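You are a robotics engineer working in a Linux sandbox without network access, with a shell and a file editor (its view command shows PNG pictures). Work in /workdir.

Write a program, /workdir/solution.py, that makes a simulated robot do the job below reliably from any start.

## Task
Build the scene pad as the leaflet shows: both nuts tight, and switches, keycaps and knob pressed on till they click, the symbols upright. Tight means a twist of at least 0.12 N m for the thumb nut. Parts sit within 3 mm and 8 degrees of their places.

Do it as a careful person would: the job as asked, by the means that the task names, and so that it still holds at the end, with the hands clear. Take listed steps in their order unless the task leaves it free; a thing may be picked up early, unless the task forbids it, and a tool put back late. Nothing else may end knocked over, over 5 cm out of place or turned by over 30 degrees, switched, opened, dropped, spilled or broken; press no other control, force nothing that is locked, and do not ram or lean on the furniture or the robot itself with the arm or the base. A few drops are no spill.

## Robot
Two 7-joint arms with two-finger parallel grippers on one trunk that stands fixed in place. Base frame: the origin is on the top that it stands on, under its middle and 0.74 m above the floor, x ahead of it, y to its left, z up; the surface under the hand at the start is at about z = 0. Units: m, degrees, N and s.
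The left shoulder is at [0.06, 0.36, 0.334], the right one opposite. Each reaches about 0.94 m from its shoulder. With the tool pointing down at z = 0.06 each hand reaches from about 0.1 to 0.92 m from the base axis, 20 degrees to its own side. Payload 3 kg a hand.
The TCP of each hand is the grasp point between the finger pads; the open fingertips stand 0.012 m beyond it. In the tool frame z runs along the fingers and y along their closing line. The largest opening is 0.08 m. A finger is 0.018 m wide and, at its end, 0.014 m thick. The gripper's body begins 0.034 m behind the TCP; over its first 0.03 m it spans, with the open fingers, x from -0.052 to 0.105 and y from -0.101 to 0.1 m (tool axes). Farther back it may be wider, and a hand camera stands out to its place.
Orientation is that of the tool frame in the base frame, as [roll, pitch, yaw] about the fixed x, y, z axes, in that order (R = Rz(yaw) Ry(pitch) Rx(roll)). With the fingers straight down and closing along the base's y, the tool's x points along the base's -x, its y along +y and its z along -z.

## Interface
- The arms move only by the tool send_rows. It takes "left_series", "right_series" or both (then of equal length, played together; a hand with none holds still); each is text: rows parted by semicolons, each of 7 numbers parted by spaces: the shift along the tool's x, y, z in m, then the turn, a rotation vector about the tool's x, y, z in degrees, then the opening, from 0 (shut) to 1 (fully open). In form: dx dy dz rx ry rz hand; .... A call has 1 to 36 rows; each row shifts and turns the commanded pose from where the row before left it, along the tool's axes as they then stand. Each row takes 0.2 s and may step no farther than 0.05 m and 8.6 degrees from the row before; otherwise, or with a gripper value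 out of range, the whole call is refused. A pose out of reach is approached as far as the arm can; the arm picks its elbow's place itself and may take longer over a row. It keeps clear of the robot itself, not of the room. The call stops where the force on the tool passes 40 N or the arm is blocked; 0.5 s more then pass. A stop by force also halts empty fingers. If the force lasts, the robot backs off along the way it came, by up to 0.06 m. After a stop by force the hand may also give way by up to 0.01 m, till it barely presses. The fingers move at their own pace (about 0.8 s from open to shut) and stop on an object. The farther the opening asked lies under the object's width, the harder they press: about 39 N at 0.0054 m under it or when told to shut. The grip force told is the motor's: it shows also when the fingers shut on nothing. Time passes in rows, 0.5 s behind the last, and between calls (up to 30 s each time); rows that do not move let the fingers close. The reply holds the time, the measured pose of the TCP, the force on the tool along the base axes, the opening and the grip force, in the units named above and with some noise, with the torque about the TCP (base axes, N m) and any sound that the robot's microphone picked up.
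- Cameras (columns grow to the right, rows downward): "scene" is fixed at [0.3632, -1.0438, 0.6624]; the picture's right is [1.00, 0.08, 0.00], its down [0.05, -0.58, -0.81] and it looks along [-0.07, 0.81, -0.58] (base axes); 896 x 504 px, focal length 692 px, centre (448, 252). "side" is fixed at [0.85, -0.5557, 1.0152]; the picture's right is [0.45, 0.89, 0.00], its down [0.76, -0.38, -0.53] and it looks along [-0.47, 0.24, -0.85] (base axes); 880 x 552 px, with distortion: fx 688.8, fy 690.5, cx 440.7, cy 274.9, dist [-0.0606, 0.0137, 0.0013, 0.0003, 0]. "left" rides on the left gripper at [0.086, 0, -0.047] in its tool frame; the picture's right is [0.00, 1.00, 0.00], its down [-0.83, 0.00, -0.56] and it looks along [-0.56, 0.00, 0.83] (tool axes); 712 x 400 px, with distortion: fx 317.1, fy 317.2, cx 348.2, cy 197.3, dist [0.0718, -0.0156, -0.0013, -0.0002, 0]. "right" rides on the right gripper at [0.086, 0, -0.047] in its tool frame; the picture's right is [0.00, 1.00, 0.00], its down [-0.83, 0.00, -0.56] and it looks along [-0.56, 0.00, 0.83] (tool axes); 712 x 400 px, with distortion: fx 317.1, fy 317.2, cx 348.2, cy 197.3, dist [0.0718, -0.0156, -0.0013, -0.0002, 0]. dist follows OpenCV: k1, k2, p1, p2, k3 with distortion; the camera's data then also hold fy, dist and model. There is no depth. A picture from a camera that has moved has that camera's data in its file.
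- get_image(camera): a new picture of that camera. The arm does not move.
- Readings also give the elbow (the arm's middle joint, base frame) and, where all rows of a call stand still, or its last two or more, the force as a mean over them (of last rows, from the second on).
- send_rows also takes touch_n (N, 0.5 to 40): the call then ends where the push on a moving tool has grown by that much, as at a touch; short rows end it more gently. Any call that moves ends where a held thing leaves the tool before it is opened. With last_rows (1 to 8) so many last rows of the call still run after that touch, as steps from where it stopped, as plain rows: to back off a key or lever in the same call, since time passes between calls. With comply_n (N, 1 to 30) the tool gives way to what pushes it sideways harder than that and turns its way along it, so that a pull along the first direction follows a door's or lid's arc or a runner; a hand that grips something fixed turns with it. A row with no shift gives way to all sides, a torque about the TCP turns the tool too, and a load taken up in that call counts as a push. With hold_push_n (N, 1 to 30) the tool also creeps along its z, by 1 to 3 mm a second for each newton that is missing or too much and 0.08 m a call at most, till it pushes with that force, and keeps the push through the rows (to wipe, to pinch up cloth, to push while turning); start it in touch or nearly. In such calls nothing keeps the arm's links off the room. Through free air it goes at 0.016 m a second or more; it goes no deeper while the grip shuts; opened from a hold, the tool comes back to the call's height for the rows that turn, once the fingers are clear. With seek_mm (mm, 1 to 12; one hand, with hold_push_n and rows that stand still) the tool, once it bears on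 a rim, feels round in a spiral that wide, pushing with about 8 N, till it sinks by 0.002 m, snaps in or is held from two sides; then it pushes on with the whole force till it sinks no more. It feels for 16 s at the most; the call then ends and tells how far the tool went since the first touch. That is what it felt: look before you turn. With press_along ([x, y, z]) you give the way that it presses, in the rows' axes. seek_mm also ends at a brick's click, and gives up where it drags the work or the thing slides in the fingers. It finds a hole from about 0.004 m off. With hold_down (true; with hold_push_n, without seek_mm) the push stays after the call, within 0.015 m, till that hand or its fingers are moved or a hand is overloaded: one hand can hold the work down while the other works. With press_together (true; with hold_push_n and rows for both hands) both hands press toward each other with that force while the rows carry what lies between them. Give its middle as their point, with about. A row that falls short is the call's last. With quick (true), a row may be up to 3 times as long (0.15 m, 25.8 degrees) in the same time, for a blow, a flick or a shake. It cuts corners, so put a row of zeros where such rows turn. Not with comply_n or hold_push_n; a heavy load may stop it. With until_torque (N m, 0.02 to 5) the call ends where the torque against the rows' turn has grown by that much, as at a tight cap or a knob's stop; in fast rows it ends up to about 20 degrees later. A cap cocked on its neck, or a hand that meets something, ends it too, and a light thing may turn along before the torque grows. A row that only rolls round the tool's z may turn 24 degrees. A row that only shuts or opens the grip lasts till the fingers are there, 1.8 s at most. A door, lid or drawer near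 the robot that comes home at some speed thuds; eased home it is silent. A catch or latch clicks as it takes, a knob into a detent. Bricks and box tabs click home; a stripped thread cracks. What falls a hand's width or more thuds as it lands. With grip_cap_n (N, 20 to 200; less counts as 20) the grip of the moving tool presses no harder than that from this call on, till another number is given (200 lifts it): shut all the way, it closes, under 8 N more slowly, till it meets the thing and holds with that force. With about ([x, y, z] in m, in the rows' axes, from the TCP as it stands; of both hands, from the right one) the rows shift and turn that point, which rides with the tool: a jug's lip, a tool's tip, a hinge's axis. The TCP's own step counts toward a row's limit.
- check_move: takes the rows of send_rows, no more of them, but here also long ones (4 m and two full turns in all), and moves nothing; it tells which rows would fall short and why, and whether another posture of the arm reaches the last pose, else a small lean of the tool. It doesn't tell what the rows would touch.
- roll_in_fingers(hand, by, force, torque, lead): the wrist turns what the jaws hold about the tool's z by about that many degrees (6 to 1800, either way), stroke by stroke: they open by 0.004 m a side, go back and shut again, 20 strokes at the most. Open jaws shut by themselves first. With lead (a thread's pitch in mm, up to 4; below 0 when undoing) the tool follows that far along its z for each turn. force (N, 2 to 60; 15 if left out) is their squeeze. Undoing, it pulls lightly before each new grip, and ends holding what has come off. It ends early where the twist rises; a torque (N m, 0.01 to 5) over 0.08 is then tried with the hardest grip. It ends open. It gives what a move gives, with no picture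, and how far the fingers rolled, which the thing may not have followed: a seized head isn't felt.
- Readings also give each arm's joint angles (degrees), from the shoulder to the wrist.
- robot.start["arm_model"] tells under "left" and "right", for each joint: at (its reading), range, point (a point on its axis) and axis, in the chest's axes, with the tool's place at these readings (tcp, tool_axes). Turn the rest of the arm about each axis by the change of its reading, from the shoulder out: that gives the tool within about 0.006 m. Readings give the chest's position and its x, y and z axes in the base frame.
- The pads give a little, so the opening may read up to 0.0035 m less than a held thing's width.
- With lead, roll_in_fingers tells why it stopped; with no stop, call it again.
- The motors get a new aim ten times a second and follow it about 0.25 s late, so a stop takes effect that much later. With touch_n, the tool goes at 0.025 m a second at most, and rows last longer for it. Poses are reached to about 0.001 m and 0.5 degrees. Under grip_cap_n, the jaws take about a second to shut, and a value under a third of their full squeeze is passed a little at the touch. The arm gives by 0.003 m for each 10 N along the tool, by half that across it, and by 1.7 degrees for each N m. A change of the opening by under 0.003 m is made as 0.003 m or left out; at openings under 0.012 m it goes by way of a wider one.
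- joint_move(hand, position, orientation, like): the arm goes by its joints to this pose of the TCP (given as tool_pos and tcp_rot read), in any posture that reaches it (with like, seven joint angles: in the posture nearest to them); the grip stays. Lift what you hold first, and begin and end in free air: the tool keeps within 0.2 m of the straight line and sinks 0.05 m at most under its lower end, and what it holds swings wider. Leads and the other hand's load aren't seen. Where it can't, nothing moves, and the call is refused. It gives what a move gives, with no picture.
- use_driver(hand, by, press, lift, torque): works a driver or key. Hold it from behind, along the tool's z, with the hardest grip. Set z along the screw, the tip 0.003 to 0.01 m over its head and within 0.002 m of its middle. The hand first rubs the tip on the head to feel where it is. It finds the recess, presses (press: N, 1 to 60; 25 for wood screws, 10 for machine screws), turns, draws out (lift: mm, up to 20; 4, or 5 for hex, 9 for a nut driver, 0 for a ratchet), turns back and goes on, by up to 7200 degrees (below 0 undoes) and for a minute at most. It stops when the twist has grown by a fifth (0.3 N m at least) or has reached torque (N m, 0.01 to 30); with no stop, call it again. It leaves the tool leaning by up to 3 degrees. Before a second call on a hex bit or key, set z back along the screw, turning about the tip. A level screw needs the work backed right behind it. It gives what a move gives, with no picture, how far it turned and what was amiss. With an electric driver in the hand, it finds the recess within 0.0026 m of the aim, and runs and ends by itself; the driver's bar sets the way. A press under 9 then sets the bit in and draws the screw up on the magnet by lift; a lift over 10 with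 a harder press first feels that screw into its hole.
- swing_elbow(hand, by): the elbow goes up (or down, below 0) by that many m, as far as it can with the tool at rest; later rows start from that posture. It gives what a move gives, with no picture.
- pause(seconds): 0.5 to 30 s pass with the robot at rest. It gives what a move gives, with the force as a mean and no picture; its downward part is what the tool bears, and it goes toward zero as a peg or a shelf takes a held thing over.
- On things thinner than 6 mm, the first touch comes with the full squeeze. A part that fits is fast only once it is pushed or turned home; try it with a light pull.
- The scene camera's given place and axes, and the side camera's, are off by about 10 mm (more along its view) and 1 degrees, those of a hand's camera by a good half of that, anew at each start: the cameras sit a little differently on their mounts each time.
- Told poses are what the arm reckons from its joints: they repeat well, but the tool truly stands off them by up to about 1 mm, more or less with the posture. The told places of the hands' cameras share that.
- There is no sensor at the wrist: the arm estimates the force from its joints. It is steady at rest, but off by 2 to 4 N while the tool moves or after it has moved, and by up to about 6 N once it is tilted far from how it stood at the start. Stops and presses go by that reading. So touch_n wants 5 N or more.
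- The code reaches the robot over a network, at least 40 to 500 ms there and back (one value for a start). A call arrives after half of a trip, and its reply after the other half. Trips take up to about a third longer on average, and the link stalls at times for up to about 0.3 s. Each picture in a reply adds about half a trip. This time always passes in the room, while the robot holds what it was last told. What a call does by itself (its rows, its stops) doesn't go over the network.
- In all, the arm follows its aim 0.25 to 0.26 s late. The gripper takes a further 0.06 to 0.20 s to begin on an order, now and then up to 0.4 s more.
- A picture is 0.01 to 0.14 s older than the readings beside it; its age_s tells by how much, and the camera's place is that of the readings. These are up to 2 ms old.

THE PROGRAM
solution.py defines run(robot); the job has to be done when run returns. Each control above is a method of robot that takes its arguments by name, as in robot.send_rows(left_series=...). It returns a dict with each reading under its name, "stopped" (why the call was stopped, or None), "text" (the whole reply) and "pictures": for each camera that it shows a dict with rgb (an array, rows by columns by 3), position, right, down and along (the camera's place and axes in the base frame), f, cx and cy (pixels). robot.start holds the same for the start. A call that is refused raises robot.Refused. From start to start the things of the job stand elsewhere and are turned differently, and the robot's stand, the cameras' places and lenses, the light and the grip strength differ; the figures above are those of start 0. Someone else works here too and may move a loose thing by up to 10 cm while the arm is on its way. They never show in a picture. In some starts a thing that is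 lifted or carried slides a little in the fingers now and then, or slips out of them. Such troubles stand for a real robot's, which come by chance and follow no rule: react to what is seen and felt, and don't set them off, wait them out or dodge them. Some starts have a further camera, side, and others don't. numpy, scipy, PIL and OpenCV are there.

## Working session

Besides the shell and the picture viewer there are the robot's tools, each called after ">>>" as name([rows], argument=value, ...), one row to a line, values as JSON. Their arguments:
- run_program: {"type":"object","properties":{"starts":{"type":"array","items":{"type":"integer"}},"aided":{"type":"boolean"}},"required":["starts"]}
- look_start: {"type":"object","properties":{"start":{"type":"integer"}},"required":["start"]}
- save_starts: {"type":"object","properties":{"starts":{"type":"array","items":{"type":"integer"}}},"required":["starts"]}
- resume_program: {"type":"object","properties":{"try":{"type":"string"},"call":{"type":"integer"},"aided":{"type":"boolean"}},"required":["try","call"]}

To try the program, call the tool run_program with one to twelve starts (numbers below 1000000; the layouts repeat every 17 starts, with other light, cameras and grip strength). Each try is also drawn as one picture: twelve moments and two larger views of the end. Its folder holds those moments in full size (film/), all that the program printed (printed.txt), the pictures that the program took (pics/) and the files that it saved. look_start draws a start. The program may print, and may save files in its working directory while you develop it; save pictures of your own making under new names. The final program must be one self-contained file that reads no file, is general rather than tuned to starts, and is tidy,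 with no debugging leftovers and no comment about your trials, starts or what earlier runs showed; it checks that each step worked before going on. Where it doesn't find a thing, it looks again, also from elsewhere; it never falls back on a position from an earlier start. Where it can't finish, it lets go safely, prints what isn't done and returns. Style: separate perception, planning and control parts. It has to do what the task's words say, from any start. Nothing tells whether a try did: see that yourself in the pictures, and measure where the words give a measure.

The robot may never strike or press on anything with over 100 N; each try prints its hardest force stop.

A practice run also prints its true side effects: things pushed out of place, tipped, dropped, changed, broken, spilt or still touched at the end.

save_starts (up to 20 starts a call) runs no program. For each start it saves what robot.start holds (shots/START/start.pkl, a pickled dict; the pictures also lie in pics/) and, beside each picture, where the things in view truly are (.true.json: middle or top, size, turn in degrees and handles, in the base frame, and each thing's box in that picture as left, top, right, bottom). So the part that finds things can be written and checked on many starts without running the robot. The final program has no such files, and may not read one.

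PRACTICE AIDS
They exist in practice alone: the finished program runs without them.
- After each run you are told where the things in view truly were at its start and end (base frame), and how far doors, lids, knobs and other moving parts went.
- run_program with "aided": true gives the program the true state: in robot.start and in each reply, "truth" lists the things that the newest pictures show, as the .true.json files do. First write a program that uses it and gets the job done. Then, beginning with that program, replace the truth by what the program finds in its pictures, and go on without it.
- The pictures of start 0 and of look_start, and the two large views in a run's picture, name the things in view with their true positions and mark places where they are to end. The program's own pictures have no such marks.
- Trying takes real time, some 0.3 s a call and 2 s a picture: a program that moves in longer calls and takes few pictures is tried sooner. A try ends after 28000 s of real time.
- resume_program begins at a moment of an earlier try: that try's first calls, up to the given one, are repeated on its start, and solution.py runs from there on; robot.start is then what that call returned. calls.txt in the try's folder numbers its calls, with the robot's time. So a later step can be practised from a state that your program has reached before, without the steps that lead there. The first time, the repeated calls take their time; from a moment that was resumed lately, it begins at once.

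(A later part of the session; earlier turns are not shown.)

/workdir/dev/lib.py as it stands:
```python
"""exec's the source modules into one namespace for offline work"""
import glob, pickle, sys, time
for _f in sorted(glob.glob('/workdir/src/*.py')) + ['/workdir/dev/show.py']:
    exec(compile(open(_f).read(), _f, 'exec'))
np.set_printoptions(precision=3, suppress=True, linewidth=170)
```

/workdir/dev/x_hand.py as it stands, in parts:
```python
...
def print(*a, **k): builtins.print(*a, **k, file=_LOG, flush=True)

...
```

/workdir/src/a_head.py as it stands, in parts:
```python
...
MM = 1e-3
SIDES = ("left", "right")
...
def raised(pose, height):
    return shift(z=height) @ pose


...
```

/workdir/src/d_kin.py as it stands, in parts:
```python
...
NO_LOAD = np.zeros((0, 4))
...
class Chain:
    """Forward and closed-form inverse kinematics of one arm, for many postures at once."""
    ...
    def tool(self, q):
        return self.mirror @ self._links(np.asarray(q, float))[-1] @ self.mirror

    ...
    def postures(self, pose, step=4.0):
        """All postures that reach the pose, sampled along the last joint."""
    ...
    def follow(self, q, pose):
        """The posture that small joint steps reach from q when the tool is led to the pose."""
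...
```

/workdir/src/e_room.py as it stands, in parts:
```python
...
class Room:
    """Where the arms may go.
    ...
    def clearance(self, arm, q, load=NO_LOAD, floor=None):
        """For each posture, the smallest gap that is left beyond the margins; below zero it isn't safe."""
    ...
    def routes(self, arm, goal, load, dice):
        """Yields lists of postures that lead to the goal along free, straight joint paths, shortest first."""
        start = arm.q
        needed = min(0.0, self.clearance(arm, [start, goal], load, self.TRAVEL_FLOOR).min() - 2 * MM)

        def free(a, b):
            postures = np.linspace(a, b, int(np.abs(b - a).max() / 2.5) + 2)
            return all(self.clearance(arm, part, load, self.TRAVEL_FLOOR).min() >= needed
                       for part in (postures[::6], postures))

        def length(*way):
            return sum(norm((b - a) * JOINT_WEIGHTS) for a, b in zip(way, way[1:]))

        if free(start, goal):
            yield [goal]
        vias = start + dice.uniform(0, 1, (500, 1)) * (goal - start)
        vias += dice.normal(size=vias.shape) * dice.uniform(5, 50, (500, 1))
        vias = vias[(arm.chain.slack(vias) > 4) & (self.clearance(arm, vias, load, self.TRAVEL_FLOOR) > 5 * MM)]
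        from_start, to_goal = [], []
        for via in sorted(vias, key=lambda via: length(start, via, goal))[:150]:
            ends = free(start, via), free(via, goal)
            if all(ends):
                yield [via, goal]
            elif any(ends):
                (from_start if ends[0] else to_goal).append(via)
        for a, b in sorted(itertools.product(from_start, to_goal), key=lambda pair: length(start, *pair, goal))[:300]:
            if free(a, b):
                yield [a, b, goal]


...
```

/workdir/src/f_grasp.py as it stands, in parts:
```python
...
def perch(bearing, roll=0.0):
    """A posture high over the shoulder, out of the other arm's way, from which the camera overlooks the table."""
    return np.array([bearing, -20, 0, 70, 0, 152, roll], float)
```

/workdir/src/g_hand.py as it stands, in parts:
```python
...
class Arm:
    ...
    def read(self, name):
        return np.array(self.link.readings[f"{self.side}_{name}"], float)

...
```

>>> run_program(starts=[0,1,2,3,4,5,6,7,8,9,10,11], aided=true)

```text
start 0: the program ran to its end; ended at 4 s after 3 calls; force stops 1, the hardest at 40 N; side effects: none; picture: runs/022_start0/film.png
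truly, at the start (base frame, m): scene pad board middle [0.399, -0.084, 0.012], turned -39.0 degrees; switch plate middle [0.204, 0.007, 0.015], turned -23.0 degrees; thumb nut middle [0.428, -0.256, 0.006], turned 136.0 degrees; thumb nut middle [0.505, -0.188, 0.006], turned 92.0 degrees; key switch middle [0.317, -0.329, 0.008], turned -54.0 degrees; key switch middle [0.395, -0.42, 0.008], turned 49.0 degrees; key switch middle [0.464, -0.313, 0.008], turned 138.0 degrees; key switch middle [0.433, -0.211, 0.008], turned -68.0 degrees; key switch middle [0.258, -0.416, 0.008], turned 111.0 degrees; key switch middle [0.223, -0.282, 0.008], turned 42.0 degrees; record keycap middle [0.217, -0.465, 0.005], turned -7.0 degrees; play keycap middle [0.55, -0.365, 0.005], turned 21.0 degrees; pause keycap middle [0.492, -0.407, 0.005], turned -6.0 degrees; stop keycap middle [0.399, -0.285, 0.005], turned 77.0 degrees; plus keycap middle [0.347, -0.402, 0.005], turned 143.0 degrees; minus keycap middle [0.555, -0.211, 0.005], turned 10.0 degrees
truly, at the end (base frame, m): scene pad board middle [0.399, -0.084, 0.012], turned -39.0 degrees; switch plate middle [0.204, 0.007, 0.015], turned -23.0 degrees; thumb nut middle [0.428, -0.256, 0.006], turned 136.0 degrees; thumb nut middle [0.505, -0.188, 0.006], turned 92.0 degrees; key switch middle [0.317, -0.329, 0.008], turned -54.0 degrees; key switch middle [0.395, -0.42, 0.008], turned 49.0 degrees; key switch middle [0.464, -0.313, 0.008], turned 138.0 degrees; key switch middle [0.433, -0.211, 0.008], turned -68.0 degrees; key switch middle [0.258, -0.416, 0.008], turned 111.0 degrees; key switch middle [0.223, -0.282, 0.008], turned 42.0 degrees; record keycap middle [0.217, -0.465, 0.005], turned -7.0 degrees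; play keycap middle [0.55, -0.365, 0.005], turned 21.0 degrees; pause keycap middle [0.492, -0.407, 0.005], turned -6.0 degrees; stop keycap middle [0.399, -0.285, 0.005], turned 77.0 degrees; plus keycap middle [0.347, -0.402, 0.005], turned 143.0 degrees; minus keycap middle [0.555, -0.211, 0.005], turned 10.0 degrees

start 1: the program ran to its end; ended at 4 s after 3 calls; force stops 1, the hardest at 40 N; side effects: assembly board tool2 is still touched; picture: runs/022_start1/film.png
truly, at the start (base frame, m): scene pad board middle [0.281, 0.378, 0.012], turned 52.0 degrees; switch plate middle [0.5, 0.301, 0.015], turned -134.0 degrees; thumb nut middle [0.325, 0.075, 0.006], turned -156.0 degrees; thumb nut middle [0.174, 0.118, 0.006], turned 171.0 degrees; key switch middle [0.375, 0.085, 0.008], turned 2.0 degrees; key switch middle [0.269, -0.013, 0.008], turned 82.0 degrees; key switch middle [0.112, 0.059, 0.008], turned -19.0 degrees; key switch middle [0.201, 0.23, 0.008], turned -178.0 degrees; record keycap middle [0.385, 0.286, 0.005], turned -98.0 degrees; play keycap middle [0.172, -0.02, 0.005], turned -25.0 degrees; pause keycap middle [0.144, -0.055, 0.005], turned -37.0 degrees; stop keycap middle [0.209, -0.055, 0.005], turned 101.0 degrees; plus keycap middle [0.398, 0.187, 0.005], turned 166.0 degrees; minus keycap middle [0.198, 0.303, 0.005], turned -107.0 degrees; volume knob middle [0.063, 0.052, 0.008], turned -125.0 degrees; leaflet middle [0.583, 0.047, 0.133], turned -143.0 degrees
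truly, at the end (base frame, m): scene pad board middle [0.281, 0.378, 0.012], turned 52.0 degrees; switch plate middle [0.5, 0.301, 0.015], turned -134.0 degrees; thumb nut middle [0.325, 0.075, 0.006], turned -156.0 degrees; thumb nut middle [0.174, 0.118, 0.006], turned 171.0 degrees; key switch middle [0.375, 0.085, 0.008], turned 2.0 degrees; key switch middle [0.269, -0.013, 0.008], turned 82.0 degrees; key switch middle [0.112, 0.059, 0.008], turned -19.0 degrees; key switch middle [0.201, 0.23, 0.008], turned -178.0 degrees; record keycap middle [0.385, 0.286, 0.005], turned -98.0 degrees; play keycap middle [0.172, -0.02, 0.005], turned -25.0 degrees; pause keycap middle [0.144, -0.055, 0.005], turned -37.0 degrees; stop keycap middle [0.209, -0.055, 0.005], turned 101.0 degrees; plus keycap middle [0.398, 0.187, 0.005], turned 166.0 degrees; minus keycap middle [0.198, 0.303, 0.005], turned -107.0 degrees; volume knob middle [0.063, 0.052, 0.008], turned -125.0 degrees; tied cable coil middle [0.535, -0.265, 0.72], turned -135.0 degrees

start 2: the program ran to its end; ended at 23 s after 16 calls; force stops 0; side effects: none; picture: runs/022_start2/film.png
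truly, at the start (base frame, m): scene pad board middle [0.162, 0.097, 0.012], turned 126.0 degrees; switch plate middle [0.396, 0.053, 0.015], turned -97.0 degrees; thumb nut middle [0.361, -0.128, 0.006], turned 57.0 degrees; thumb nut middle [0.152, -0.181, 0.006], turned 160.0 degrees; key switch middle [0.055, -0.121, 0.008], turned 6.0 degrees; key switch middle [0.21, -0.261, 0.008], turned -79.0 degrees; key switch middle [0.423, -0.143, 0.008], turned -106.0 degrees; key switch middle [0.195, -0.162, 0.008], turned -18.0 degrees; key switch middle [0.266, -0.37, 0.008], turned -110.0 degrees; key switch middle [0.204, -0.198, 0.008], turned -80.0 degrees; record keycap middle [0.153, -0.262, 0.005], turned 172.0 degrees; play keycap middle [0.324, -0.429, 0.005], turned 5.0 degrees; pause keycap middle [0.101, -0.117, 0.005], turned -40.0 degrees; stop keycap middle [0.409, -0.196, 0.005], turned -161.0 degrees; plus keycap middle [0.225, -0.484, 0.005], turned -136.0 degrees; minus keycap middle [0.333, -0.319, 0.005], turned 127.0 degrees
truly, at the end (base frame, m): scene pad board middle [0.162, 0.097, 0.012], turned 126.0 degrees; switch plate middle [0.396, 0.053, 0.015], turned -97.0 degrees; thumb nut middle [0.361, -0.128, 0.006], turned 57.0 degrees; thumb nut middle [0.152, -0.181, 0.006], turned 160.0 degrees; key switch middle [0.055, -0.121, 0.008], turned 6.0 degrees; key switch middle [0.21, -0.261, 0.008], turned -79.0 degrees; key switch middle [0.423, -0.143, 0.008], turned -106.0 degrees; key switch middle [0.195, -0.162, 0.008], turned -18.0 degrees; key switch middle [0.266, -0.37, 0.008], turned -110.0 degrees; key switch middle [0.204, -0.198, 0.008], turned -80.0 degrees; record keycap middle [0.153, -0.262, 0.005], turned 172.0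 degrees; play keycap middle [0.324, -0.429, 0.005], turned 5.0 degrees; pause keycap middle [0.101, -0.117, 0.005], turned -40.0 degrees; stop keycap middle [0.409, -0.196, 0.005], turned -161.0 degrees; plus keycap middle [0.225, -0.484, 0.005], turned -136.0 degrees; minus keycap middle [0.333, -0.319, 0.005], turned 127.0 degrees

start 3: the program ran to its end; ended at 24 s after 17 calls; force stops 0; side effects: none; picture: runs/022_start3/film.png
truly, at the start (base frame, m): scene pad board middle [0.197, 0.06, 0.012], turned -17.0 degrees; switch plate middle [0.345, 0.14, 0.015], turned -101.0 degrees; thumb nut middle [0.247, -0.239, 0.006], turned 48.0 degrees; thumb nut middle [0.075, -0.045, 0.006], turned -155.0 degrees; key switch middle [0.317, -0.126, 0.008], turned 77.0 degrees; key switch middle [0.312, -0.197, 0.008], turned -67.0 degrees; key switch middle [0.404, -0.082, 0.008], turned 78.0 degrees; key switch middle [0.185, -0.381, 0.008], turned -132.0 degrees; key switch middle [0.113, -0.141, 0.008], turned -113.0 degrees; key switch middle [0.047, -0.145, 0.008], turned 69.0 degrees; record keycap middle [0.245, -0.475, 0.005], turned -40.0 degrees; play keycap middle [0.307, -0.019, 0.005], turned 54.0 degrees; pause keycap middle [0.092, -0.19, 0.005], turned 51.0 degrees; stop keycap middle [0.358, -0.013, 0.005], turned -138.0 degrees; plus keycap middle [0.373, -0.213, 0.005], turned 123.0 degrees; minus keycap middle [0.33, -0.33, 0.005], turned 24.0 degrees
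truly, at the end (base frame, m): scene pad board middle [0.197, 0.06, 0.012], turned -17.0 degrees; switch plate middle [0.345, 0.14, 0.015], turned -101.0 degrees; thumb nut middle [0.247, -0.239, 0.006], turned 48.0 degrees; thumb nut middle [0.075, -0.045, 0.006], turned -155.0 degrees; key switch middle [0.317, -0.126, 0.008], turned 77.0 degrees; key switch middle [0.312, -0.197, 0.008], turned -67.0 degrees; key switch middle [0.404, -0.082, 0.008], turned 78.0 degrees; key switch middle [0.185, -0.381, 0.008], turned -132.0 degrees; key switch middle [0.113, -0.141, 0.008], turned -113.0 degrees; key switch middle [0.047, -0.145, 0.008], turned 69.0 degrees; record keycap middle [0.245, -0.475, 0.005], turned -40.0 degrees; play keycap middle [0.307, -0.019, 0.005], turned 54.0 degrees; pause keycap middle [0.092, -0.19, 0.005], turned 51.0 degrees; stop keycap middle [0.358, -0.013, 0.005], turned -138.0 degrees; plus keycap middle [0.373, -0.213, 0.005], turned 123.0 degrees; minus keycap middle [0.33, -0.33, 0.005], turned 24.0 degrees

start 4: the program ran to its end; ended at 23 s after 16 calls; force stops 0; side effects: none; picture: runs/022_start4/film.png
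truly, at the start (base frame, m): scene pad board middle [0.292, 0.008, 0.022], turned -99.0 degrees; switch plate middle [0.382, -0.007, 0.015], turned -99.0 degrees; thumb nut middle [0.193, -0.426, 0.006], turned -6.0 degrees; thumb nut middle [0.431, -0.505, 0.006], turned 161.0 degrees; key switch middle [0.347, -0.313, 0.008], turned 127.0 degrees; key switch middle [0.32, -0.452, 0.008], turned 169.0 degrees; key switch middle [0.366, -0.275, 0.008], turned -6.0 degrees; key switch middle [0.292, -0.412, 0.008], turned 111.0 degrees; key switch middle [0.427, -0.449, 0.008], turned -61.0 degrees; key switch middle [0.122, -0.575, 0.008], turned -152.0 degrees; record keycap middle [0.239, -0.386, 0.005], turned -61.0 degrees; play keycap middle [0.377, -0.475, 0.005], turned -75.0 degrees; pause keycap middle [0.395, -0.167, 0.005], turned -96.0 degrees; stop keycap middle [0.369, -0.382, 0.005], turned -124.0 degrees; plus keycap middle [0.157, -0.202, 0.005], turned -101.0 degrees; minus keycap middle [0.293, -0.53, 0.005], turned 35.0 degrees
truly, at the end (base frame, m): scene pad board middle [0.292, 0.008, 0.022], turned -99.0 degrees; switch plate middle [0.382, -0.007, 0.015], turned -99.0 degrees; thumb nut middle [0.193, -0.426, 0.006], turned -6.0 degrees; thumb nut middle [0.431, -0.505, 0.006], turned 161.0 degrees; key switch middle [0.347, -0.313, 0.008], turned 127.0 degrees; key switch middle [0.32, -0.452, 0.008], turned 169.0 degrees; key switch middle [0.366, -0.275, 0.008], turned -6.0 degrees; key switch middle [0.292, -0.412, 0.008], turned 111.0 degrees; key switch middle [0.427, -0.449, 0.008], turned -61.0 degrees; key switch middle [0.122, -0.575, 0.008], turned -152.0 degrees; record keycap middle [0.239, -0.386, 0.005], turned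 -61.0 degrees; play keycap middle [0.377, -0.475, 0.005], turned -75.0 degrees; pause keycap middle [0.395, -0.167, 0.005], turned -96.0 degrees; stop keycap middle [0.369, -0.382, 0.005], turned -124.0 degrees; plus keycap middle [0.157, -0.202, 0.005], turned -101.0 degrees; minus keycap middle [0.293, -0.53, 0.005], turned 35.0 degrees

start 5: the program ran to its end; ended at 25 s after 17 calls; force stops 0; side effects: none; picture: runs/022_start5/film.png
truly, at the start (base frame, m): scene pad board middle [0.117, -0.095, 0.012], turned -90.0 degrees; switch plate middle [0.296, 0.035, 0.015], turned -91.0 degrees; thumb nut middle [0.461, -0.039, 0.006], turned 53.0 degrees; thumb nut middle [0.18, 0.123, 0.006], turned -60.0 degrees; key switch middle [0.414, -0.129, 0.008], turned -111.0 degrees; key switch middle [0.199, -0.38, 0.008], turned 108.0 degrees; key switch middle [0.327, -0.375, 0.008], turned 165.0 degrees; key switch middle [0.352, -0.444, 0.008], turned 112.0 degrees; key switch middle [0.424, -0.339, 0.008], turned -159.0 degrees; key switch middle [0.454, -0.255, 0.008], turned -97.0 degrees; record keycap middle [0.364, -0.169, 0.005], turned 87.0 degrees; play keycap middle [0.108, -0.483, 0.005], turned -44.0 degrees; pause keycap middle [0.243, -0.407, 0.005], turned -53.0 degrees; stop keycap middle [0.245, -0.512, 0.005], turned -67.0 degrees; plus keycap middle [0.443, -0.495, 0.005], turned -152.0 degrees; minus keycap middle [0.411, -0.072, 0.005], turned -40.0 degrees
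truly, at the end (base frame, m): scene pad board middle [0.117, -0.095, 0.012], turned -90.0 degrees; switch plate middle [0.296, 0.035, 0.015], turned -91.0 degrees; thumb nut middle [0.461, -0.039, 0.006], turned 53.0 degrees; thumb nut middle [0.18, 0.123, 0.006], turned -60.0 degrees; key switch middle [0.414, -0.129, 0.008], turned -111.0 degrees; key switch middle [0.199, -0.38, 0.008], turned 108.0 degrees; key switch middle [0.327, -0.375, 0.008], turned 165.0 degrees; key switch middle [0.352, -0.444, 0.008], turned 112.0 degrees; key switch middle [0.424, -0.339, 0.008], turned -159.0 degrees; key switch middle [0.454, -0.255, 0.008], turned -97.0 degrees; record keycap middle [0.364, -0.169, 0.005], turned 87.0 degrees; play keycap middle [0.108, -0.483, 0.005], turned -44.0 degrees; pause keycap middle [0.243, -0.407, 0.005], turned -53.0 degrees; stop keycap middle [0.245, -0.512, 0.005], turned -67.0 degrees; plus keycap middle [0.443, -0.495, 0.005], turned -152.0 degrees; minus keycap middle [0.411, -0.072, 0.005], turned -40.0 degrees

start 6: the program ran to its end; ended at 24 s after 17 calls; force stops 0; side effects: none; picture: runs/022_start6/film.png
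truly, at the start (base frame, m): scene pad board middle [0.13, -0.166, 0.012], turned -98.0 degrees; switch plate middle [0.322, 0.006, 0.015], turned -92.0 degrees; thumb nut middle [0.347, -0.54, 0.006], turned -35.0 degrees; thumb nut middle [0.403, 0.05, 0.006], turned -98.0 degrees; key switch middle [0.094, -0.468, 0.008], turned 42.0 degrees; key switch middle [0.376, -0.432, 0.008], turned -113.0 degrees; key switch middle [0.306, -0.518, 0.008], turned -14.0 degrees; key switch middle [0.203, -0.414, 0.008], turned -42.0 degrees; key switch middle [0.402, -0.535, 0.008], turned -12.0 degrees; key switch middle [0.456, -0.507, 0.008], turned 111.0 degrees; record keycap middle [0.24, -0.543, 0.005], turned -154.0 degrees; play keycap middle [0.158, -0.588, 0.005], turned -101.0 degrees; pause keycap middle [0.331, -0.408, 0.005], turned 27.0 degrees; stop keycap middle [0.205, -0.148, 0.005], turned -59.0 degrees; plus keycap middle [0.186, -0.295, 0.005], turned 105.0 degrees; minus keycap middle [0.272, -0.418, 0.005], turned 103.0 degrees
truly, at the end (base frame, m): scene pad board middle [0.13, -0.166, 0.012], turned -98.0 degrees; switch plate middle [0.322, 0.006, 0.015], turned -92.0 degrees; thumb nut middle [0.347, -0.54, 0.006], turned -35.0 degrees; thumb nut middle [0.403, 0.05, 0.006], turned -98.0 degrees; key switch middle [0.094, -0.468, 0.008], turned 42.0 degrees; key switch middle [0.376, -0.432, 0.008], turned -113.0 degrees; key switch middle [0.306, -0.518, 0.008], turned -14.0 degrees; key switch middle [0.203, -0.414, 0.008], turned -42.0 degrees; key switch middle [0.402, -0.535, 0.008], turned -12.0 degrees; key switch middle [0.456, -0.507, 0.008], turned 111.0 degrees; record keycap middle [0.24, -0.543, 0.005], turned -154.0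 degrees; play keycap middle [0.158, -0.588, 0.005], turned -101.0 degrees; pause keycap middle [0.331, -0.408, 0.005], turned 27.0 degrees; stop keycap middle [0.205, -0.148, 0.005], turned -59.0 degrees; plus keycap middle [0.186, -0.295, 0.005], turned 105.0 degrees; minus keycap middle [0.272, -0.418, 0.005], turned 103.0 degrees

start 7: the program ran to its end; ended at 25 s after 17 calls; force stops 0; side effects: none; picture: runs/022_start7/film.png
truly, at the start (base frame, m): scene pad board middle [0.155, 0.129, 0.012], turned -154.0 degrees; switch plate middle [0.394, 0.084, 0.015], turned -85.0 degrees; thumb nut middle [0.377, -0.43, 0.006], turned -163.0 degrees; thumb nut middle [0.119, -0.198, 0.006], turned 72.0 degrees; key switch middle [0.195, -0.161, 0.008], turned 14.0 degrees; key switch middle [0.29, -0.012, 0.008], turned -17.0 degrees; key switch middle [0.071, -0.181, 0.008], turned 39.0 degrees; key switch middle [0.282, -0.398, 0.008], turned 129.0 degrees; key switch middle [0.513, -0.462, 0.008], turned 39.0 degrees; key switch middle [0.294, -0.337, 0.008], turned -99.0 degrees; record keycap middle [0.314, -0.298, 0.005], turned 176.0 degrees; play keycap middle [0.197, -0.214, 0.005], turned 79.0 degrees; pause keycap middle [0.128, -0.251, 0.005], turned -96.0 degrees; stop keycap middle [0.388, -0.195, 0.005], turned -29.0 degrees; plus keycap middle [0.256, -0.287, 0.005], turned 24.0 degrees; minus keycap middle [0.452, -0.176, 0.005], turned 18.0 degrees
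truly, at the end (base frame, m): scene pad board middle [0.155, 0.129, 0.012], turned -154.0 degrees; switch plate middle [0.394, 0.084, 0.015], turned -85.0 degrees; thumb nut middle [0.377, -0.43, 0.006], turned -163.0 degrees; thumb nut middle [0.119, -0.198, 0.006], turned 72.0 degrees; key switch middle [0.195, -0.161, 0.008], turned 14.0 degrees; key switch middle [0.29, -0.012, 0.008], turned -17.0 degrees; key switch middle [0.071, -0.181, 0.008], turned 39.0 degrees; key switch middle [0.282, -0.398, 0.008], turned 129.0 degrees; key switch middle [0.513, -0.462, 0.008], turned 39.0 degrees; key switch middle [0.294, -0.337, 0.008], turned -99.0 degrees; record keycap middle [0.314, -0.298, 0.005], turned 176.0 degrees; play keycap middle [0.197, -0.214, 0.005], turned 79.0 degrees; pause keycap middle [0.128, -0.251, 0.005], turned -96.0 degrees; stop keycap middle [0.388, -0.195, 0.005], turned -29.0 degrees; plus keycap middle [0.256, -0.287, 0.005], turned 24.0 degrees; minus keycap middle [0.452, -0.176, 0.005], turned 18.0 degrees

start 8: the program ran to its end; ended at 5 s after 3 calls; force stops 1, the hardest at 40 N; side effects: none; picture: runs/022_start8/film.png
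truly, at the start (base frame, m): scene pad board middle [0.202, 0.273, 0.012], turned -151.0 degrees; switch plate middle [0.5, 0.325, 0.015], turned -102.0 degrees; thumb nut middle [0.284, 0.318, 0.006], turned 59.0 degrees; thumb nut middle [0.178, 0.069, 0.006], turned -123.0 degrees; key switch middle [0.117, 0.013, 0.008], turned -58.0 degrees; key switch middle [0.12, 0.063, 0.008], turned 178.0 degrees; key switch middle [0.256, -0.072, 0.008], turned 169.0 degrees; key switch middle [0.357, 0.104, 0.008], turned 116.0 degrees; key switch middle [0.228, 0.03, 0.008], turned -44.0 degrees; key switch middle [0.072, 0.078, 0.008], turned 100.0 degrees; record keycap middle [0.44, 0.168, 0.005], turned 4.0 degrees; play keycap middle [-0.031, 0.104, 0.005], turned -67.0 degrees; pause keycap middle [0.129, -0.065, 0.005], turned -140.0 degrees; stop keycap middle [0.286, 0.041, 0.005], turned 87.0 degrees; plus keycap middle [0.469, 0.126, 0.005], turned -127.0 degrees; minus keycap middle [0.158, 0.129, 0.005], turned 101.0 degrees
truly, at the end (base frame, m): scene pad board middle [0.202, 0.273, 0.012], turned -151.0 degrees; switch plate middle [0.5, 0.325, 0.015], turned -102.0 degrees; thumb nut middle [0.284, 0.318, 0.006], turned 59.0 degrees; thumb nut middle [0.178, 0.069, 0.006], turned -123.0 degrees; key switch middle [0.117, 0.013, 0.008], turned -58.0 degrees; key switch middle [0.12, 0.063, 0.008], turned 178.0 degrees; key switch middle [0.256, -0.072, 0.008], turned 169.0 degrees; key switch middle [0.357, 0.104, 0.008], turned 116.0 degrees; key switch middle [0.228, 0.03, 0.008], turned -44.0 degrees; key switch middle [0.072, 0.078, 0.008], turned 100.0 degrees; record keycap middle [0.44, 0.168, 0.005], turned 4.0 degrees; play keycap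 middle [-0.031, 0.104, 0.005], turned -67.0 degrees; pause keycap middle [0.129, -0.065, 0.005], turned -140.0 degrees; stop keycap middle [0.286, 0.041, 0.005], turned 87.0 degrees; plus keycap middle [0.469, 0.126, 0.005], turned -127.0 degrees; minus keycap middle [0.158, 0.129, 0.005], turned 101.0 degrees

start 9: the program ran to its end; ended at 24 s after 17 calls; force stops 0; side effects: none; picture: runs/022_start9/film.png
truly, at the start (base frame, m): scene pad board middle [0.07, 0.146, 0.012], turned 97.0 degrees; switch plate middle [0.363, 0.225, 0.015], turned -72.0 degrees; thumb nut middle [0.256, -0.164, 0.006], turned -44.0 degrees; thumb nut middle [0.165, -0.189, 0.006], turned -163.0 degrees; key switch middle [0.057, -0.205, 0.008], turned -146.0 degrees; key switch middle [0.371, -0.14, 0.008], turned 27.0 degrees; key switch middle [0.131, -0.264, 0.008], turned -165.0 degrees; key switch middle [0.373, -0.102, 0.008], turned -18.0 degrees; record keycap middle [0.114, -0.041, 0.005], turned -157.0 degrees; play keycap middle [0.399, -0.204, 0.005], turned -105.0 degrees; pause keycap middle [0.268, -0.24, 0.005], turned -145.0 degrees; stop keycap middle [0.143, -0.001, 0.005], turned 0.0 degrees; plus keycap middle [0.087, -0.082, 0.005], turned 142.0 degrees; volume knob middle [0.154, -0.074, 0.008], turned 25.0 degrees; leaflet middle [0.557, -0.018, 0.133], turned -83.0 degrees; parts rest middle [0.319, 0.211, 0.006], turned -72.0 degrees
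truly, at the end (base frame, m): scene pad board middle [0.07, 0.146, 0.012], turned 97.0 degrees; switch plate middle [0.363, 0.225, 0.015], turned -72.0 degrees; thumb nut middle [0.256, -0.164, 0.006], turned -44.0 degrees; thumb nut middle [0.165, -0.189, 0.006], turned -163.0 degrees; key switch middle [0.057, -0.205, 0.008], turned -146.0 degrees; key switch middle [0.301, -0.175, 0.008], turned 133.0 degrees; key switch middle [0.371, -0.14, 0.008], turned 27.0 degrees; key switch middle [0.131, -0.264, 0.008], turned -165.0 degrees; key switch middle [0.373, -0.102, 0.008], turned -18.0 degrees; key switch middle [0.368, 0.063, 0.008], turned 97.0 degrees; record keycap middle [0.114, -0.041, 0.005], turned -157.0 degrees; play keycap middle [0.399, -0.204, 0.005], turned -105.0 degrees; pause keycap middle [0.268, -0.24, 0.005], turned -145.0 degrees; stop keycap middle [0.143, -0.001, 0.005], turned 0.0 degrees; plus keycap middle [0.087, -0.082, 0.005], turned 142.0 degrees; minus keycap middle [0.251, -0.401, 0.005], turned 71.0 degrees

start 10: the program ran to its end; ended at 26 s after 17 calls; force stops 0; side effects: none; picture: runs/022_start10/film.png
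truly, at the start (base frame, m): scene pad board middle [0.194, 0.253, 0.016], turned 168.0 degrees; switch plate middle [0.323, 0.208, 0.015], turned -116.0 degrees; thumb nut middle [0.332, 0.069, 0.006], turned 174.0 degrees; thumb nut middle [0.027, -0.161, 0.006], turned -148.0 degrees; key switch middle [0.071, -0.169, 0.008], turned 129.0 degrees; key switch middle [0.131, -0.271, 0.008], turned -152.0 degrees; key switch middle [0.348, -0.305, 0.008], turned 162.0 degrees; key switch middle [0.048, 0.073, 0.008], turned -149.0 degrees; key switch middle [0.362, -0.37, 0.008], turned 118.0 degrees; key switch middle [0.4, 0.072, 0.008], turned -132.0 degrees; record keycap middle [0.211, -0.198, 0.005], turned -107.0 degrees; play keycap middle [0.117, 0.054, 0.005], turned 167.0 degrees; pause keycap middle [0.238, -0.371, 0.005], turned 57.0 degrees; stop keycap middle [0.131, -0.022, 0.005], turned 87.0 degrees; plus keycap middle [0.179, -0.148, 0.005], turned 171.0 degrees; minus keycap middle [0.169, -0.216, 0.005], turned 39.0 degrees
truly, at the end (base frame, m): scene pad board middle [0.194, 0.253, 0.016], turned 168.0 degrees; switch plate middle [0.323, 0.208, 0.015], turned -116.0 degrees; thumb nut middle [0.332, 0.069, 0.006], turned 174.0 degrees; thumb nut middle [0.027, -0.161, 0.006], turned -148.0 degrees; key switch middle [0.071, -0.169, 0.008], turned 129.0 degrees; key switch middle [0.131, -0.271, 0.008], turned -152.0 degrees; key switch middle [0.348, -0.305, 0.008], turned 162.0 degrees; key switch middle [0.048, 0.073, 0.008], turned -149.0 degrees; key switch middle [0.362, -0.37, 0.008], turned 118.0 degrees; key switch middle [0.4, 0.072, 0.008], turned -132.0 degrees; record keycap middle [0.211, -0.198, 0.005], turned -107.0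 degrees; play keycap middle [0.117, 0.054, 0.005], turned 167.0 degrees; pause keycap middle [0.238, -0.371, 0.005], turned 57.0 degrees; stop keycap middle [0.131, -0.022, 0.005], turned 87.0 degrees; plus keycap middle [0.179, -0.148, 0.005], turned 171.0 degrees; minus keycap middle [0.169, -0.216, 0.005], turned 39.0 degrees

start 11: the program ran to its end; ended at 6 s after 4 calls; force stops 1, the hardest at 40 N; side effects: none; picture: runs/022_start11/film.png
truly, at the start (base frame, m): scene pad board middle [0.078, -0.175, 0.012], turned 69.0 degrees; switch plate middle [0.21, 0.054, 0.015], turned -30.0 degrees; thumb nut middle [0.207, -0.124, 0.006], turned 117.0 degrees; thumb nut middle [0.258, -0.46, 0.006], turned 159.0 degrees; key switch middle [0.248, -0.263, 0.008], turned 161.0 degrees; key switch middle [0.373, -0.375, 0.008], turned -39.0 degrees; key switch middle [0.458, -0.472, 0.008], turned -137.0 degrees; key switch middle [0.315, -0.355, 0.008], turned -150.0 degrees; key switch middle [0.276, -0.288, 0.008], turned 10.0 degrees; key switch middle [0.544, -0.282, 0.008], turned -59.0 degrees; record keycap middle [0.409, -0.477, 0.005], turned 32.0 degrees; play keycap middle [0.391, -0.175, 0.005], turned 51.0 degrees; pause keycap middle [0.491, -0.408, 0.005], turned -59.0 degrees; stop keycap middle [0.496, -0.175, 0.005], turned -124.0 degrees; plus keycap middle [0.481, -0.245, 0.005], turned 82.0 degrees; minus keycap middle [0.188, -0.217, 0.005], turned -180.0 degrees
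truly, at the end (base frame, m): scene pad board middle [0.078, -0.175, 0.012], turned 69.0 degrees; switch plate middle [0.21, 0.054, 0.015], turned -30.0 degrees; thumb nut middle [0.207, -0.124, 0.006], turned 117.0 degrees; thumb nut middle [0.258, -0.46, 0.006], turned 159.0 degrees; key switch middle [0.248, -0.263, 0.008], turned 161.0 degrees; key switch middle [0.373, -0.375, 0.008], turned -39.0 degrees; key switch middle [0.458, -0.472, 0.008], turned -137.0 degrees; key switch middle [0.315, -0.355, 0.008], turned -150.0 degrees; key switch middle [0.276, -0.288, 0.008], turned 10.0 degrees; key switch middle [0.544, -0.282, 0.008], turned -59.0 degrees; record keycap middle [0.409, -0.477, 0.005], turned 32.0 degrees; play keycap middle [0.391, -0.175, 0.005], turned 51.0 degrees; pause keycap middle [0.491, -0.408, 0.005], turned -59.0 degrees; stop keycap middle [0.496, -0.175, 0.005], turned -124.0 degrees; plus keycap middle [0.481, -0.245, 0.005], turned 82.0 degrees; minus keycap middle [0.188, -0.217, 0.005], turned -180.0 degrees
```

```bash
cd /workdir; ls runs; for d in runs/02[2-9]* runs/03*; do echo $d; cut -c1-250 $d/log.txt; done | head -120
```

```text
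002_start9
003_start4
004_start4
005_start9
006_start9
007_start0
008_start0
009_start0
010_start0
011_start0
012_start0
013_start0
014_start0
015_start0
016_start0
017_start0
018_start0
019_start0
020_start0
021_start0
022_start0
022_start1
022_start10
022_start11
022_start2
022_start3
022_start4
022_start5
022_start6
022_start7
022_start8
022_start9
runs/022_start0
   #1 1.3 l 3 rows  [632.6, -14.6, 351.2] [-180.0, 0.0, -180.0] q [34, 24, -1, 82, 0, 73, 33]  F [1.5, 0.3, -0.8] gap 79.9 
   #2 2.6 r 3 rows  [330.7, -400.2, 365.6] [180.0, 0.0, -180.0] q [4, -55, -10, 158, -9, 77, 0]  F [0.7, 0.6, -0.1] gap 79.9 
   #3 4.0 l joint  [646.3, 51.0, 435.5] [-178.0, 0.2, -177.1] q [30, 19, -3, 79, 2, 82, 30]  dq [26, 19, -6, 12, 0, -27, 11] F [-0.6, -0.7, -0.3] gap 79.9 stopped (left hand): the force on the tool passed its limit at 40 N (the readings are from afte
SETBACK the left arm was stopped on its way
runs/022_start1
   #1 1.2 l 3 rows  [419.4, 435.5, 407.9] [180.0, 0.2, 180.0] q [-11, -35, 0, 141, 0, 74, -12]  F [-0.6, 0.1, -1.9] gap 80.0 
   #2 2.5 r 3 rows  [483.7, 30.5, 363.4] [180.0, 0.0, -179.9] q [38, 4, 5, 109, 0, 67, 43]  F [0.7, -1.4, 2.2] gap 80.0 
   #3 4.2 r joint  [535.0, -155.0, 580.7] [177.1, 3.1, 171.9] q [16, -7, 6, 91, 2, 92, 30]  dq [10, 5, 0, 9, -1, -13, 6] F [1.6, 0.3, 4.2] gap 80.0 stopped (right hand): the force on the tool passed its limit at 40 N (the readings are from after the 
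SETBACK the right arm was stopped on its way
runs/022_start10
   #1 1.3 l 3 rows  [483.8, -31.0, 388.2] [-180.0, 0.0, -179.9] q [38, 3, 5, 106, 0, 71, 43]  F [0.3, 0.5, -1.4] gap 80.0 
   #2 2.6 r 3 rows  [478.4, -471.0, 340.2] [180.0, 0.0, -179.9] q [-16, -20, 1, 139, 0, 61, -15]  F [2.1, 2.0, 0.8] gap 80.0 
   #3 4.8 l joint  [488.3, 249.1, 685.9] [-176.8, 4.4, -168.4] q [7, -12, 6, 80, 2, 107, 25]  dq [0, 0, 0, 0, 0, 0, 0] F [1.6, 0.8, -1.1] gap 80.0 
   #4 7.4 l joint  [210.6, 359.1, 845.2] [179.5, 10.5, -159.8] q [-24, -28, 8, 53, 4, 144, 7]  dq [2, 0, 0, 0, -1, 0, 1] F [0.8, 1.0, -0.9] gap 80.0 
   #5 9.8 l joint  [206.9, 516.9, 744.2] [180.0, -21.9, -133.0] q [-49, -20, 1, 70, 0, 152, -1]  dq [-2, 0, 1, 0, 0, 0, -1] F [0.1, 1.0, -1.3] gap 80.0 
cpu 0.10560069999999999
   #6 12.1 r joint  [439.5, -437.0, 613.3] [174.0, -8.3, 175.7] q [-29, -19, 11, 94, 8, 113, -12]  dq [2, 0, -1, 0, 0, 0, 1] F [-0.3, 1.6, -0.5] gap 80.0 
   #7 14.0 r joint  [206.3, -517.3, 743.8] [-179.9, -22.0, 133.0] q [-48, -20, 1, 70, 0, 152, -1]  dq [-1, 0, 1, 0, 0, 0, -1] F [0.2, 1.2, 0.6] gap 80.0 
cpu 0.054256201999999976
   #8 picture 0
   #9 picture 1
[-0.16]
   #10 16.4 l joint  [115.5, 566.2, 744.2] [180.0, -22.1, -105.0] q [-74, -20, 0, 70, 0, 152, 0]  dq [0, 0, 0, 0, 0, 0, 0] F [0.9, 0.3, -0.7] gap 80.0 
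   #11 picture 2
[-0.163]
   #12 20.0 l joint  [206.2, 516.1, 744.9] [-157.8, 0.0, 136.7] q [-41, -20, -3, 70, 0, 152, -88]  dq [6, 0, -3, 0, 0, 0, 2] F [-0.5, 1.8, -0.5] gap 80.0 
   #13 picture 3
[-0.133]
   #14 22.4 r joint  [115.2, -566.8, 744.1] [-179.9, -21.9, 104.9] q [-74, -20, -1, 70, 0, 152, 1]  dq [1, 0, -1, 0, 0, 0, 1] F [0.6, 0.6, -0.2] gap 80.0 
   #15 picture 4
[-0.049]
   #16 25.8 r joint  [206.4, -516.9, 744.4] [157.9, 0.2, -136.8] q [-43, -20, -2, 70, 0, 152, -88]  dq [4, 0, -2, 0, 0, 0, 2] F [-0.6, 0.4, 1.0] gap 80.0 
   #17 picture 5
runs/022_start11
   #1 1.2 l 3 rows  [549.6, -103.8, 324.5] [180.0, 0.0, 180.0] q [4, 32, 51, 87, -25, 73, 58]  F [-1.2, 0.5, -0.8] gap 80.1 
   #2 2.5 r 3 rows  [379.0, -460.8, 314.1] [179.9, -0.1, 180.0] q [-21, -38, 4, 157, 3, 61, -20]  F [0.2, -1.0, -3.1] gap 80.1 
   #3 4.7 l joint  [455.3, 83.6, 628.1] [171.7, 9.0, -176.7] q [-13, -13, 45, 85, -3, 101, 34]  dq [1, 0, -1, 0, 0, 0, 0] F [0.6, -1.0, -0.7] gap 80.1 
   #4 6.2 l joint  [464.6, 244.1, 660.6] [168.7, 2.0, -164.6] q [-23, -15, 35, 81, -3, 114, 25]  dq [24, 5, 35, 11, -3, -38, 25] F [1.1, -2.9, -1.0] gap 80.1 stopped (left hand): the force on the tool passed its limit at 40 N (the readings are from a
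SETBACK the left arm was stopped on its way
runs/022_start2
   #1 1.2 l 3 rows  [589.3, -90.0, 400.0] [-179.9, -0.1, -180.0] q [38, 27, 4, 72, -2, 82, 41]  F [0.6, -0.3, 0.1] gap 79.9 
   #2 2.5 r 3 rows  [340.1, -394.2, 399.4] [-179.9, -0.1, -179.9] q [0, -52, -5, 152, -4, 80, -3]  F [1.3, 0.0, -0.9] gap 79.9 
   #3 5.1 l joint  [539.4, 253.8, 709.2] [-176.3, 4.5, -168.7] q [18, 1, -6, 60, 2, 113, 24]  dq [12, 0, -12, 0, 0, 0, 0] F [1.2, -0.5, 0.9] gap 79.9 
   #4 7.9 l joint  [215.4, 365.6, 851.4] [-179.8, 10.5, -160.1] q [-24, -25, 7, 49, 4, 145, 7]  dq [2, 0, -1, 0, 0, 0, 1] F [1.7, -1.1, 0.3] gap 79.9 
   #5 9.5 l joint  [206.5, 517.4, 744.1] [-179.8, -22.0, -133.1] q [-45, -20, -1, 70, 0, 152, 1]  dq [2, 0, -1, 0, 0, 0, 1] F [0.3, -0.2, 0.8] gap 79.9 
cpu 0.07045674699999999
   #6 12.7 r joint  [206.3, -516.4, 744.2] [-179.8, -21.9, 132.8] q [-48, -20, 1, 70, 0, 152, 0]  dq [-1, 0, 1, 0, 0, 0, 0] F [0.2, 1.1, -1.1] gap 79.9 
cpu 0.007811182999999999
   #7 picture 0
   #8 picture 1
[-0.16]
   #9 14.8 l joint  [115.0, 567.0, 744.0] [-179.8, -22.0, -105.1] q [-74, -20, -1, 70, 0, 152, 0]  dq [1, 0, -1, 0, 0, 0, 0] F [2.5, 0.6, 1.3] gap 79.9 
   #10 picture 2
[-0.163]
   #11 18.0 l joint  [206.6, 516.9, 744.5] [-158.1, 0.0, 137.0] q [-44, -20, -2, 70, 0, 152, -88]  dq [4, 0, -2, 0, 0, 0, 2] F [-0.5, 0.8, 0.6] gap 79.9 
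   #12 picture 3
[-0.151]
   #13 19.8 r joint  [114.7, -567.5, 744.2] [179.9, -21.8, 104.8] q [-74, -20, 0, 70, 0, 152, 0]  dq [0, 0, 0, 0, 0, 0, 0] F [0.5, 1.2, 0.6] gap 79.9 
   #14 picture 4
[-0.096]
   #15 23.0 r joint  [206.1, -517.1, 744.1] [158.0, 0.1, -136.8] q [-42, -20, -3, 70, 0, 152, -88]  dq [5, 0, -3, 0, 0, 0, 2] F [-0.2, -0.5, -1.2] gap 79.9 
   #16 picture 5
runs/022_start3
   #1 1.2 l 3 rows  [595.3, -63.8, 357.6] [179.9, 0.1, 179.9] q [34, 24, 5, 82, -2, 74, 39]  F [-0.4, 1.6, -1.8] gap 80.0 
   #2 2.5 r 3 rows  [367.9, -556.4, 364.3] [-179.9, 0.1, -179.6] q [-33, -34, 1, 147, 0, 67, -33]  F [1.0, -0.1, 0.6] gap 80.0 
   #3 5.1 l joint  [551.8, 262.8, 687.0] [-177.0, 4.5, -168.3] q [16, -1, -5, 66, 1, 109, 23]  dq [12, 0, -12, 0, 0, 0, 0] F [0.8, 1.4, -1.1] gap 80.0 
   #4 7.2 l joint  [220.2, 367.1, 848.7] [179.8, 10.7, -160.1] q [-28, -26, 8, 51, 6, 144, 5]  dq [-1, 0, 0, 1, 1, 0, -1] F [1.1, 0.2, 0.5] gap 80.0 
   #5 8.6 l joint  [206.3, 517.0, 744.1] [-179.9, -22.1, -132.8] q [-48, -20, 1, 70, 0, 152, 0]  dq [-1, 0, 1, 0, 0, 0, 0] F [-1.1, -1.6, -2.0] gap 80.0 
cpu 0.11004879399999995
   #6 11.5 r joint  [286.4, -536.5, 710.5] [-178.3, -15.9, 146.2] q [-39, -19, 2, 77, -3, 138, -5]  dq [0, 0, 0, 0, 0, 0, 0] F [2.2, -0.8, 0.7] gap 80.0 
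   #7 12.7 r joint  [206.2, -516.8, 744.3] [180.0, -21.9, 133.3] q [-48, -20, 1, 70, 0, 152, -1]  dq [-1, 0, 1, 0, 0, 0, -1] F [3.0, 0.4, 1.4] gap 80.0 
cpu 0.048290361000000004
   #8 picture 0
   #9 picture 1
[-0.16]
   #10 14.8 l joint  [115.6, 566.6, 744.3] [179.9, -22.0, -104.9] q [-74, -20, 0, 70, 0, 152, 0]  dq [0, 0, 0, 0, 0, 0, 0] F [0.5, -0.6, -0.9] gap 80.0 
   #11 picture 2
[-0.163]
   #12 18.7 l joint  [206.7, 516.4, 744.6] [-157.8, -0.1, 137.1] q [-42, -20, -3, 70, 0, 152, -88]  dq [4, 0, -3, 0, 0, 0, 2] F [-0.4, 0.8, -0.8] gap 80.0 
   #13 picture 3
[-0.097]
   #14 20.5 r joint  [115.2, -567.3, 743.8] [180.0, -22.3, 104.9] q [-74, -20, -1, 70, 0, 152, 1]  dq [2, 0, -1, 0, 0, 0, 1] F [3.2, 0.2, 0.8] gap 80.0 
   #15 picture 4
[-0.013]
   #16 23.8 r joint  [206.6, -516.8, 744.1] [158.1, -0.1, -137.0] q [-50, -20, 2, 70, 0, 152, -91]  dq [-3, 0, 2, 0, 0, 0, -1] F [2.1, -0.5, 2.3] gap 80.0 
   #17 picture 5
runs/022_start4
   #1 1.2 l 3 rows  [553.5, -82.7, 349.7] [180.0, 0.0, -179.9] q [40, 20, 3, 89, -1, 71, 43]  F [-2.2, -0.5, 0.3] gap 79.9 
   #2 2.5 r 3 rows  [358.2, -547.3, 382.3] [-180.0, 0.0, -180.0] q [-32, -37, 0, 146, 0, 71, -32]  F [1.2, 0.8, 0.6] gap 79.9 
   #3 5.4 l joint  [339.6, 226.7, 938.6] [-143.2, 21.1, -154.0] q [2, -15, 4, 44, 23, 112, 42]  dq [1, 0, -1, 1, -1, -1, 0] F [-4.2, -3.4, 1.8] gap 79.9 
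   #4 8.4 l joint  [206.9, 516.7, 744.6] [-179.9, -22.0, -132.9] q [-48, -20, 1, 70, 0, 152, 0]  dq [-1, 0, 1, 0, 0, 0, 0] F [-3.0, -1.2, -0.4] gap 79.9 
cpu 0.075852751
   #5 10.8 r joint  [244.9, -512.8, 652.9] [-171.7, -24.5, 141.6] q [-35, -28, 2, 96, -8, 137, -2]  dq [1, 0, -1, 0, 0, 0, 0] F [0.8, 0.5, 0.1] gap 79.9 
   #6 12.4 r joint  [205.9, -516.7, 744.6] [179.8, -22.0, 132.9] q [-48, -20, 1, 70, 0, 152, 0]  dq [-2, 0, 1, 0, 0, 0, 0] F [1.2, 0.2, 0.5] gap 79.9 
cpu 0.048108207000000014
   #7 picture 0
   #8 picture 1
[-0.16]
   #9 14.5 l joint  [115.6, 567.0, 744.4] [180.0, -22.2, -104.9] q [-74, -20, -1, 70, 0, 152, 0]  dq [1, 0, -1, 0, 0, 0, 0] F [-0.6, -1.8, -0.1] gap 79.9 
   #10 picture 2
[-0.163]
   #11 17.6 l joint  [207.1, 516.4, 744.5] [-158.2, -0.2, 136.8] q [-43, -20, -2, 70, 0, 152, -88]  dq [4, 0, -2, 0, 0, 0, 2] F [-2.1, -0.2, -0.6] gap 79.9 
   #12 picture 3
[-0.101]
   #13 19.4 r joint  [115.0, -567.5, 744.0] [179.7, -22.1, 104.9] q [-75, -20, 0, 70, 0, 152, 0]  dq [0, 0, 0, 0, 0, 0, 0] F [2.5, 0.0, 0.7] gap 79.9 
   #14 picture 4
[-0.017]
   #15 22.5 r joint  [206.3, -517.0, 744.2] [158.0, 0.2, -136.9] q [-41, -20, -4, 70, 0, 152, -88]  dq [6, 0, -4, 0, 0, 0, 2] F [0.5, 0.1, 1.2] gap 79.9 
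   #16 picture 5
runs/022_start5
   #1 1.2 l 3 rows  [532.4, -14.2, 336.7] [180.0, 0.0, -179.9] q [35, 9, 4, 106, -1, 65, 39]  F [-0.1, -0.3, -3.1] gap 79.9 
   #2 2.5 r 3 rows  [402.5, -460.0, 366.3] [-180.0, 0.0, 180.0] q [-18, -36, 1, 148, 1, 68, -17]  F [0.9, 0.9, -1.2] gap 79.9 
   #3 5.1 l joint  [525.7, 263.7, 665.4] [-176.9, 4.4, -168.5] q [6, -9, 5, 80, 2, 104, 22]  dq [1, 0, -1, 0, 0, 0, 0] F [-1.5, -0.5, -1.3] gap 79.9 
   #4 7.6 l joint  [220.1, 365.3, 844.4] [179.8, 10.5, -159.8] q [-27, -27, 8, 54, 5, 143, 5]  dq [-1, 0, 0, 0, 0, 0, 0] F [-1.2, -2.1, -1.4] gap 79.9 
   #5 9.8 l joint  [206.3, 516.4, 744.6] [-179.9, -22.1, -133.0] q [-48, -20, 1, 70, 0, 152, 0]  dq [-1, 0, 1, 0, 0, 0, 0] F [0.0, -0.5, -1.2] gap 79.9 
cpu 0.09573100700000003
   #6 12.1 r joint  [389.1, -417.2, 625.9] [175.1, -8.7, 175.7] q [-31, -27, 12, 99, 9, 117, -13]  dq [1, 0, -1, 0, 0, 0, 0] F [0.0, 0.7, -0.3] gap 79.9 
   #7 13.9 r joint  [205.8, -517.2, 744.2] [-179.9, -21.8, 133.0] q [-47, -20, 0, 70, 0, 152, 0]  dq [0, 0, 0, 0, 0, 0, 0] F [-0.6, 0.1, 0.3] gap 79.9 
cpu 0.056117660999999985
```

```bash
cd /workdir; python - <<'E'
s=open('src/e_room.py').read()
s=s.replace('''        needed = min(0.0, self.clearance(arm, [start, goal], load, self.TRAVEL_FLOOR).min() - 2 * MM)
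''','''        needed = min(0.0, self.clearance(arm, start, load, self.TRAVEL_FLOOR)[0] - 2 * MM)
''')
s=s.replace('''            return all(self.clearance(arm, part, load, self.TRAVEL_FLOOR).min() >= needed
                       for part in (postures[::6], postures))
''','''            least = np.minimum(0, needed + np.abs(postures - start).max(1) * 0.5 * MM)
            return all((self.clearance(arm, postures[::stride], load, self.TRAVEL_FLOOR) >= least[::stride]).all()
                       for stride in (6, 1))
''')
open('src/e_room.py','w').write(s)
E
cat > dev/t_room.py <<'E'
exec(open('/workdir/dev/lib.py').read())
class A:
    def __init__(s, side, d): s.side=side; s.chain=Chain(side,d['arm_model'][side]['range']); s.q=np.array(d[side+'_joint angles'])
for st in range(17):
    d=pickle.load(open(f'/workdir/shots/{st}/start.pkl','rb'))
    arms=[A(s,d) for s in SIDES]; R=Room(arms); dice=np.random.default_rng(0); out=[]
    for a in arms: a.q=a.chain.follow(a.q, raised(a.chain.tool(a.q),0.06))
    for a in sorted(arms, key=lambda a:-a.chain.tool(a.q)[0,3]):
        c=R.clearance(a,[perch(b) for b in (15,30,45,60,75)]); t=time.time()
        r=next(R.routes(a,perch(47),NO_LOAD,dice),None)
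        out.append((a.side,np.round(c*1e3).tolist(),r and len(r),round(time.time()-t,1)))
        if r: a.q=r[-1]
    print(st,out)
E
python dev/t_room.py
```

```text
0 [('left', [-10.0, 12.0, 12.0, 12.0, 12.0], 1, 0.0), ('right', [12.0, 12.0, 12.0, 12.0, 12.0], 1, 0.0)]
1 [('right', [-43.0, 8.0, 12.0, 12.0, 12.0], 1, 0.0), ('left', [12.0, 12.0, 12.0, 12.0, 12.0], 1, 0.0)]
2 [('left', [-20.0, 12.0, 12.0, 12.0, 12.0], 1, 0.0), ('right', [12.0, 12.0, 12.0, 12.0, 12.0], 1, 0.0)]
3 [('left', [-10.0, 12.0, 12.0, 12.0, 12.0], 1, 0.0), ('right', [12.0, 12.0, 12.0, 12.0, 12.0], 1, 0.0)]
4 [('left', [-43.0, 8.0, 12.0, 12.0, 12.0], 1, 0.0), ('right', [12.0, 12.0, 12.0, 12.0, 12.0], 1, 0.0)]
5 [('left', [-16.0, 12.0, 12.0, 12.0, 12.0], 1, 0.0), ('right', [12.0, 12.0, 12.0, 12.0, 12.0], 1, 0.0)]
6 [('left', [-20.0, 12.0, 12.0, 12.0, 12.0], 1, 0.0), ('right', [12.0, 12.0, 12.0, 12.0, 12.0], 3, 0.6)]
7 [('left', [-19.0, 12.0, 12.0, 12.0, 12.0], 1, 0.0), ('right', [12.0, 12.0, 12.0, 12.0, 12.0], 2, 0.1)]
8 [('right', [-10.0, 12.0, 12.0, 12.0, 12.0], 1, 0.0), ('left', [12.0, 12.0, 12.0, 12.0, 12.0], 1, 0.0)]
9 [('left', [-30.0, 12.0, 12.0, 12.0, 12.0], 1, 0.0), ('right', [12.0, 12.0, 12.0, 12.0, 12.0], 1, 0.0)]
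10 [('left', [-43.0, 8.0, 12.0, 12.0, 12.0], 1, 0.0), ('right', [12.0, 12.0, 12.0, 12.0, 12.0], 1, 0.0)]
11 [('left', [6.0, 12.0, 12.0, 12.0, 12.0], 1, 0.0), ('right', [12.0, 12.0, 12.0, 12.0, 12.0], 1, 0.0)]
12 [('left', [-6.0, 12.0, 12.0, 12.0, 12.0], 1, 0.0), ('right', [12.0, 12.0, 12.0, 12.0, 12.0], 1, 0.0)]
13 [('left', [-32.0, 12.0, 12.0, 12.0, 12.0], 1, 0.0), ('right', [12.0, 12.0, 12.0, 12.0, 12.0], 3, 0.4)]
14 [('left', [-43.0, 8.0, 12.0, 12.0, 12.0], 1, 0.0), ('right', [12.0, 12.0, 12.0, 12.0, 12.0], 2, 0.1)]
15 [('right', [-43.0, 8.0, 12.0, 12.0, 12.0], 1, 0.0), ('left', [12.0, 12.0, 12.0, 12.0, 12.0], 2, 0.0)]
16 [('left', [-10.0, 12.0, 12.0, 12.0, 12.0], 1, 0.0), ('right', [12.0, 12.0, 12.0, 12.0, 12.0], 2, 0.1)]
```

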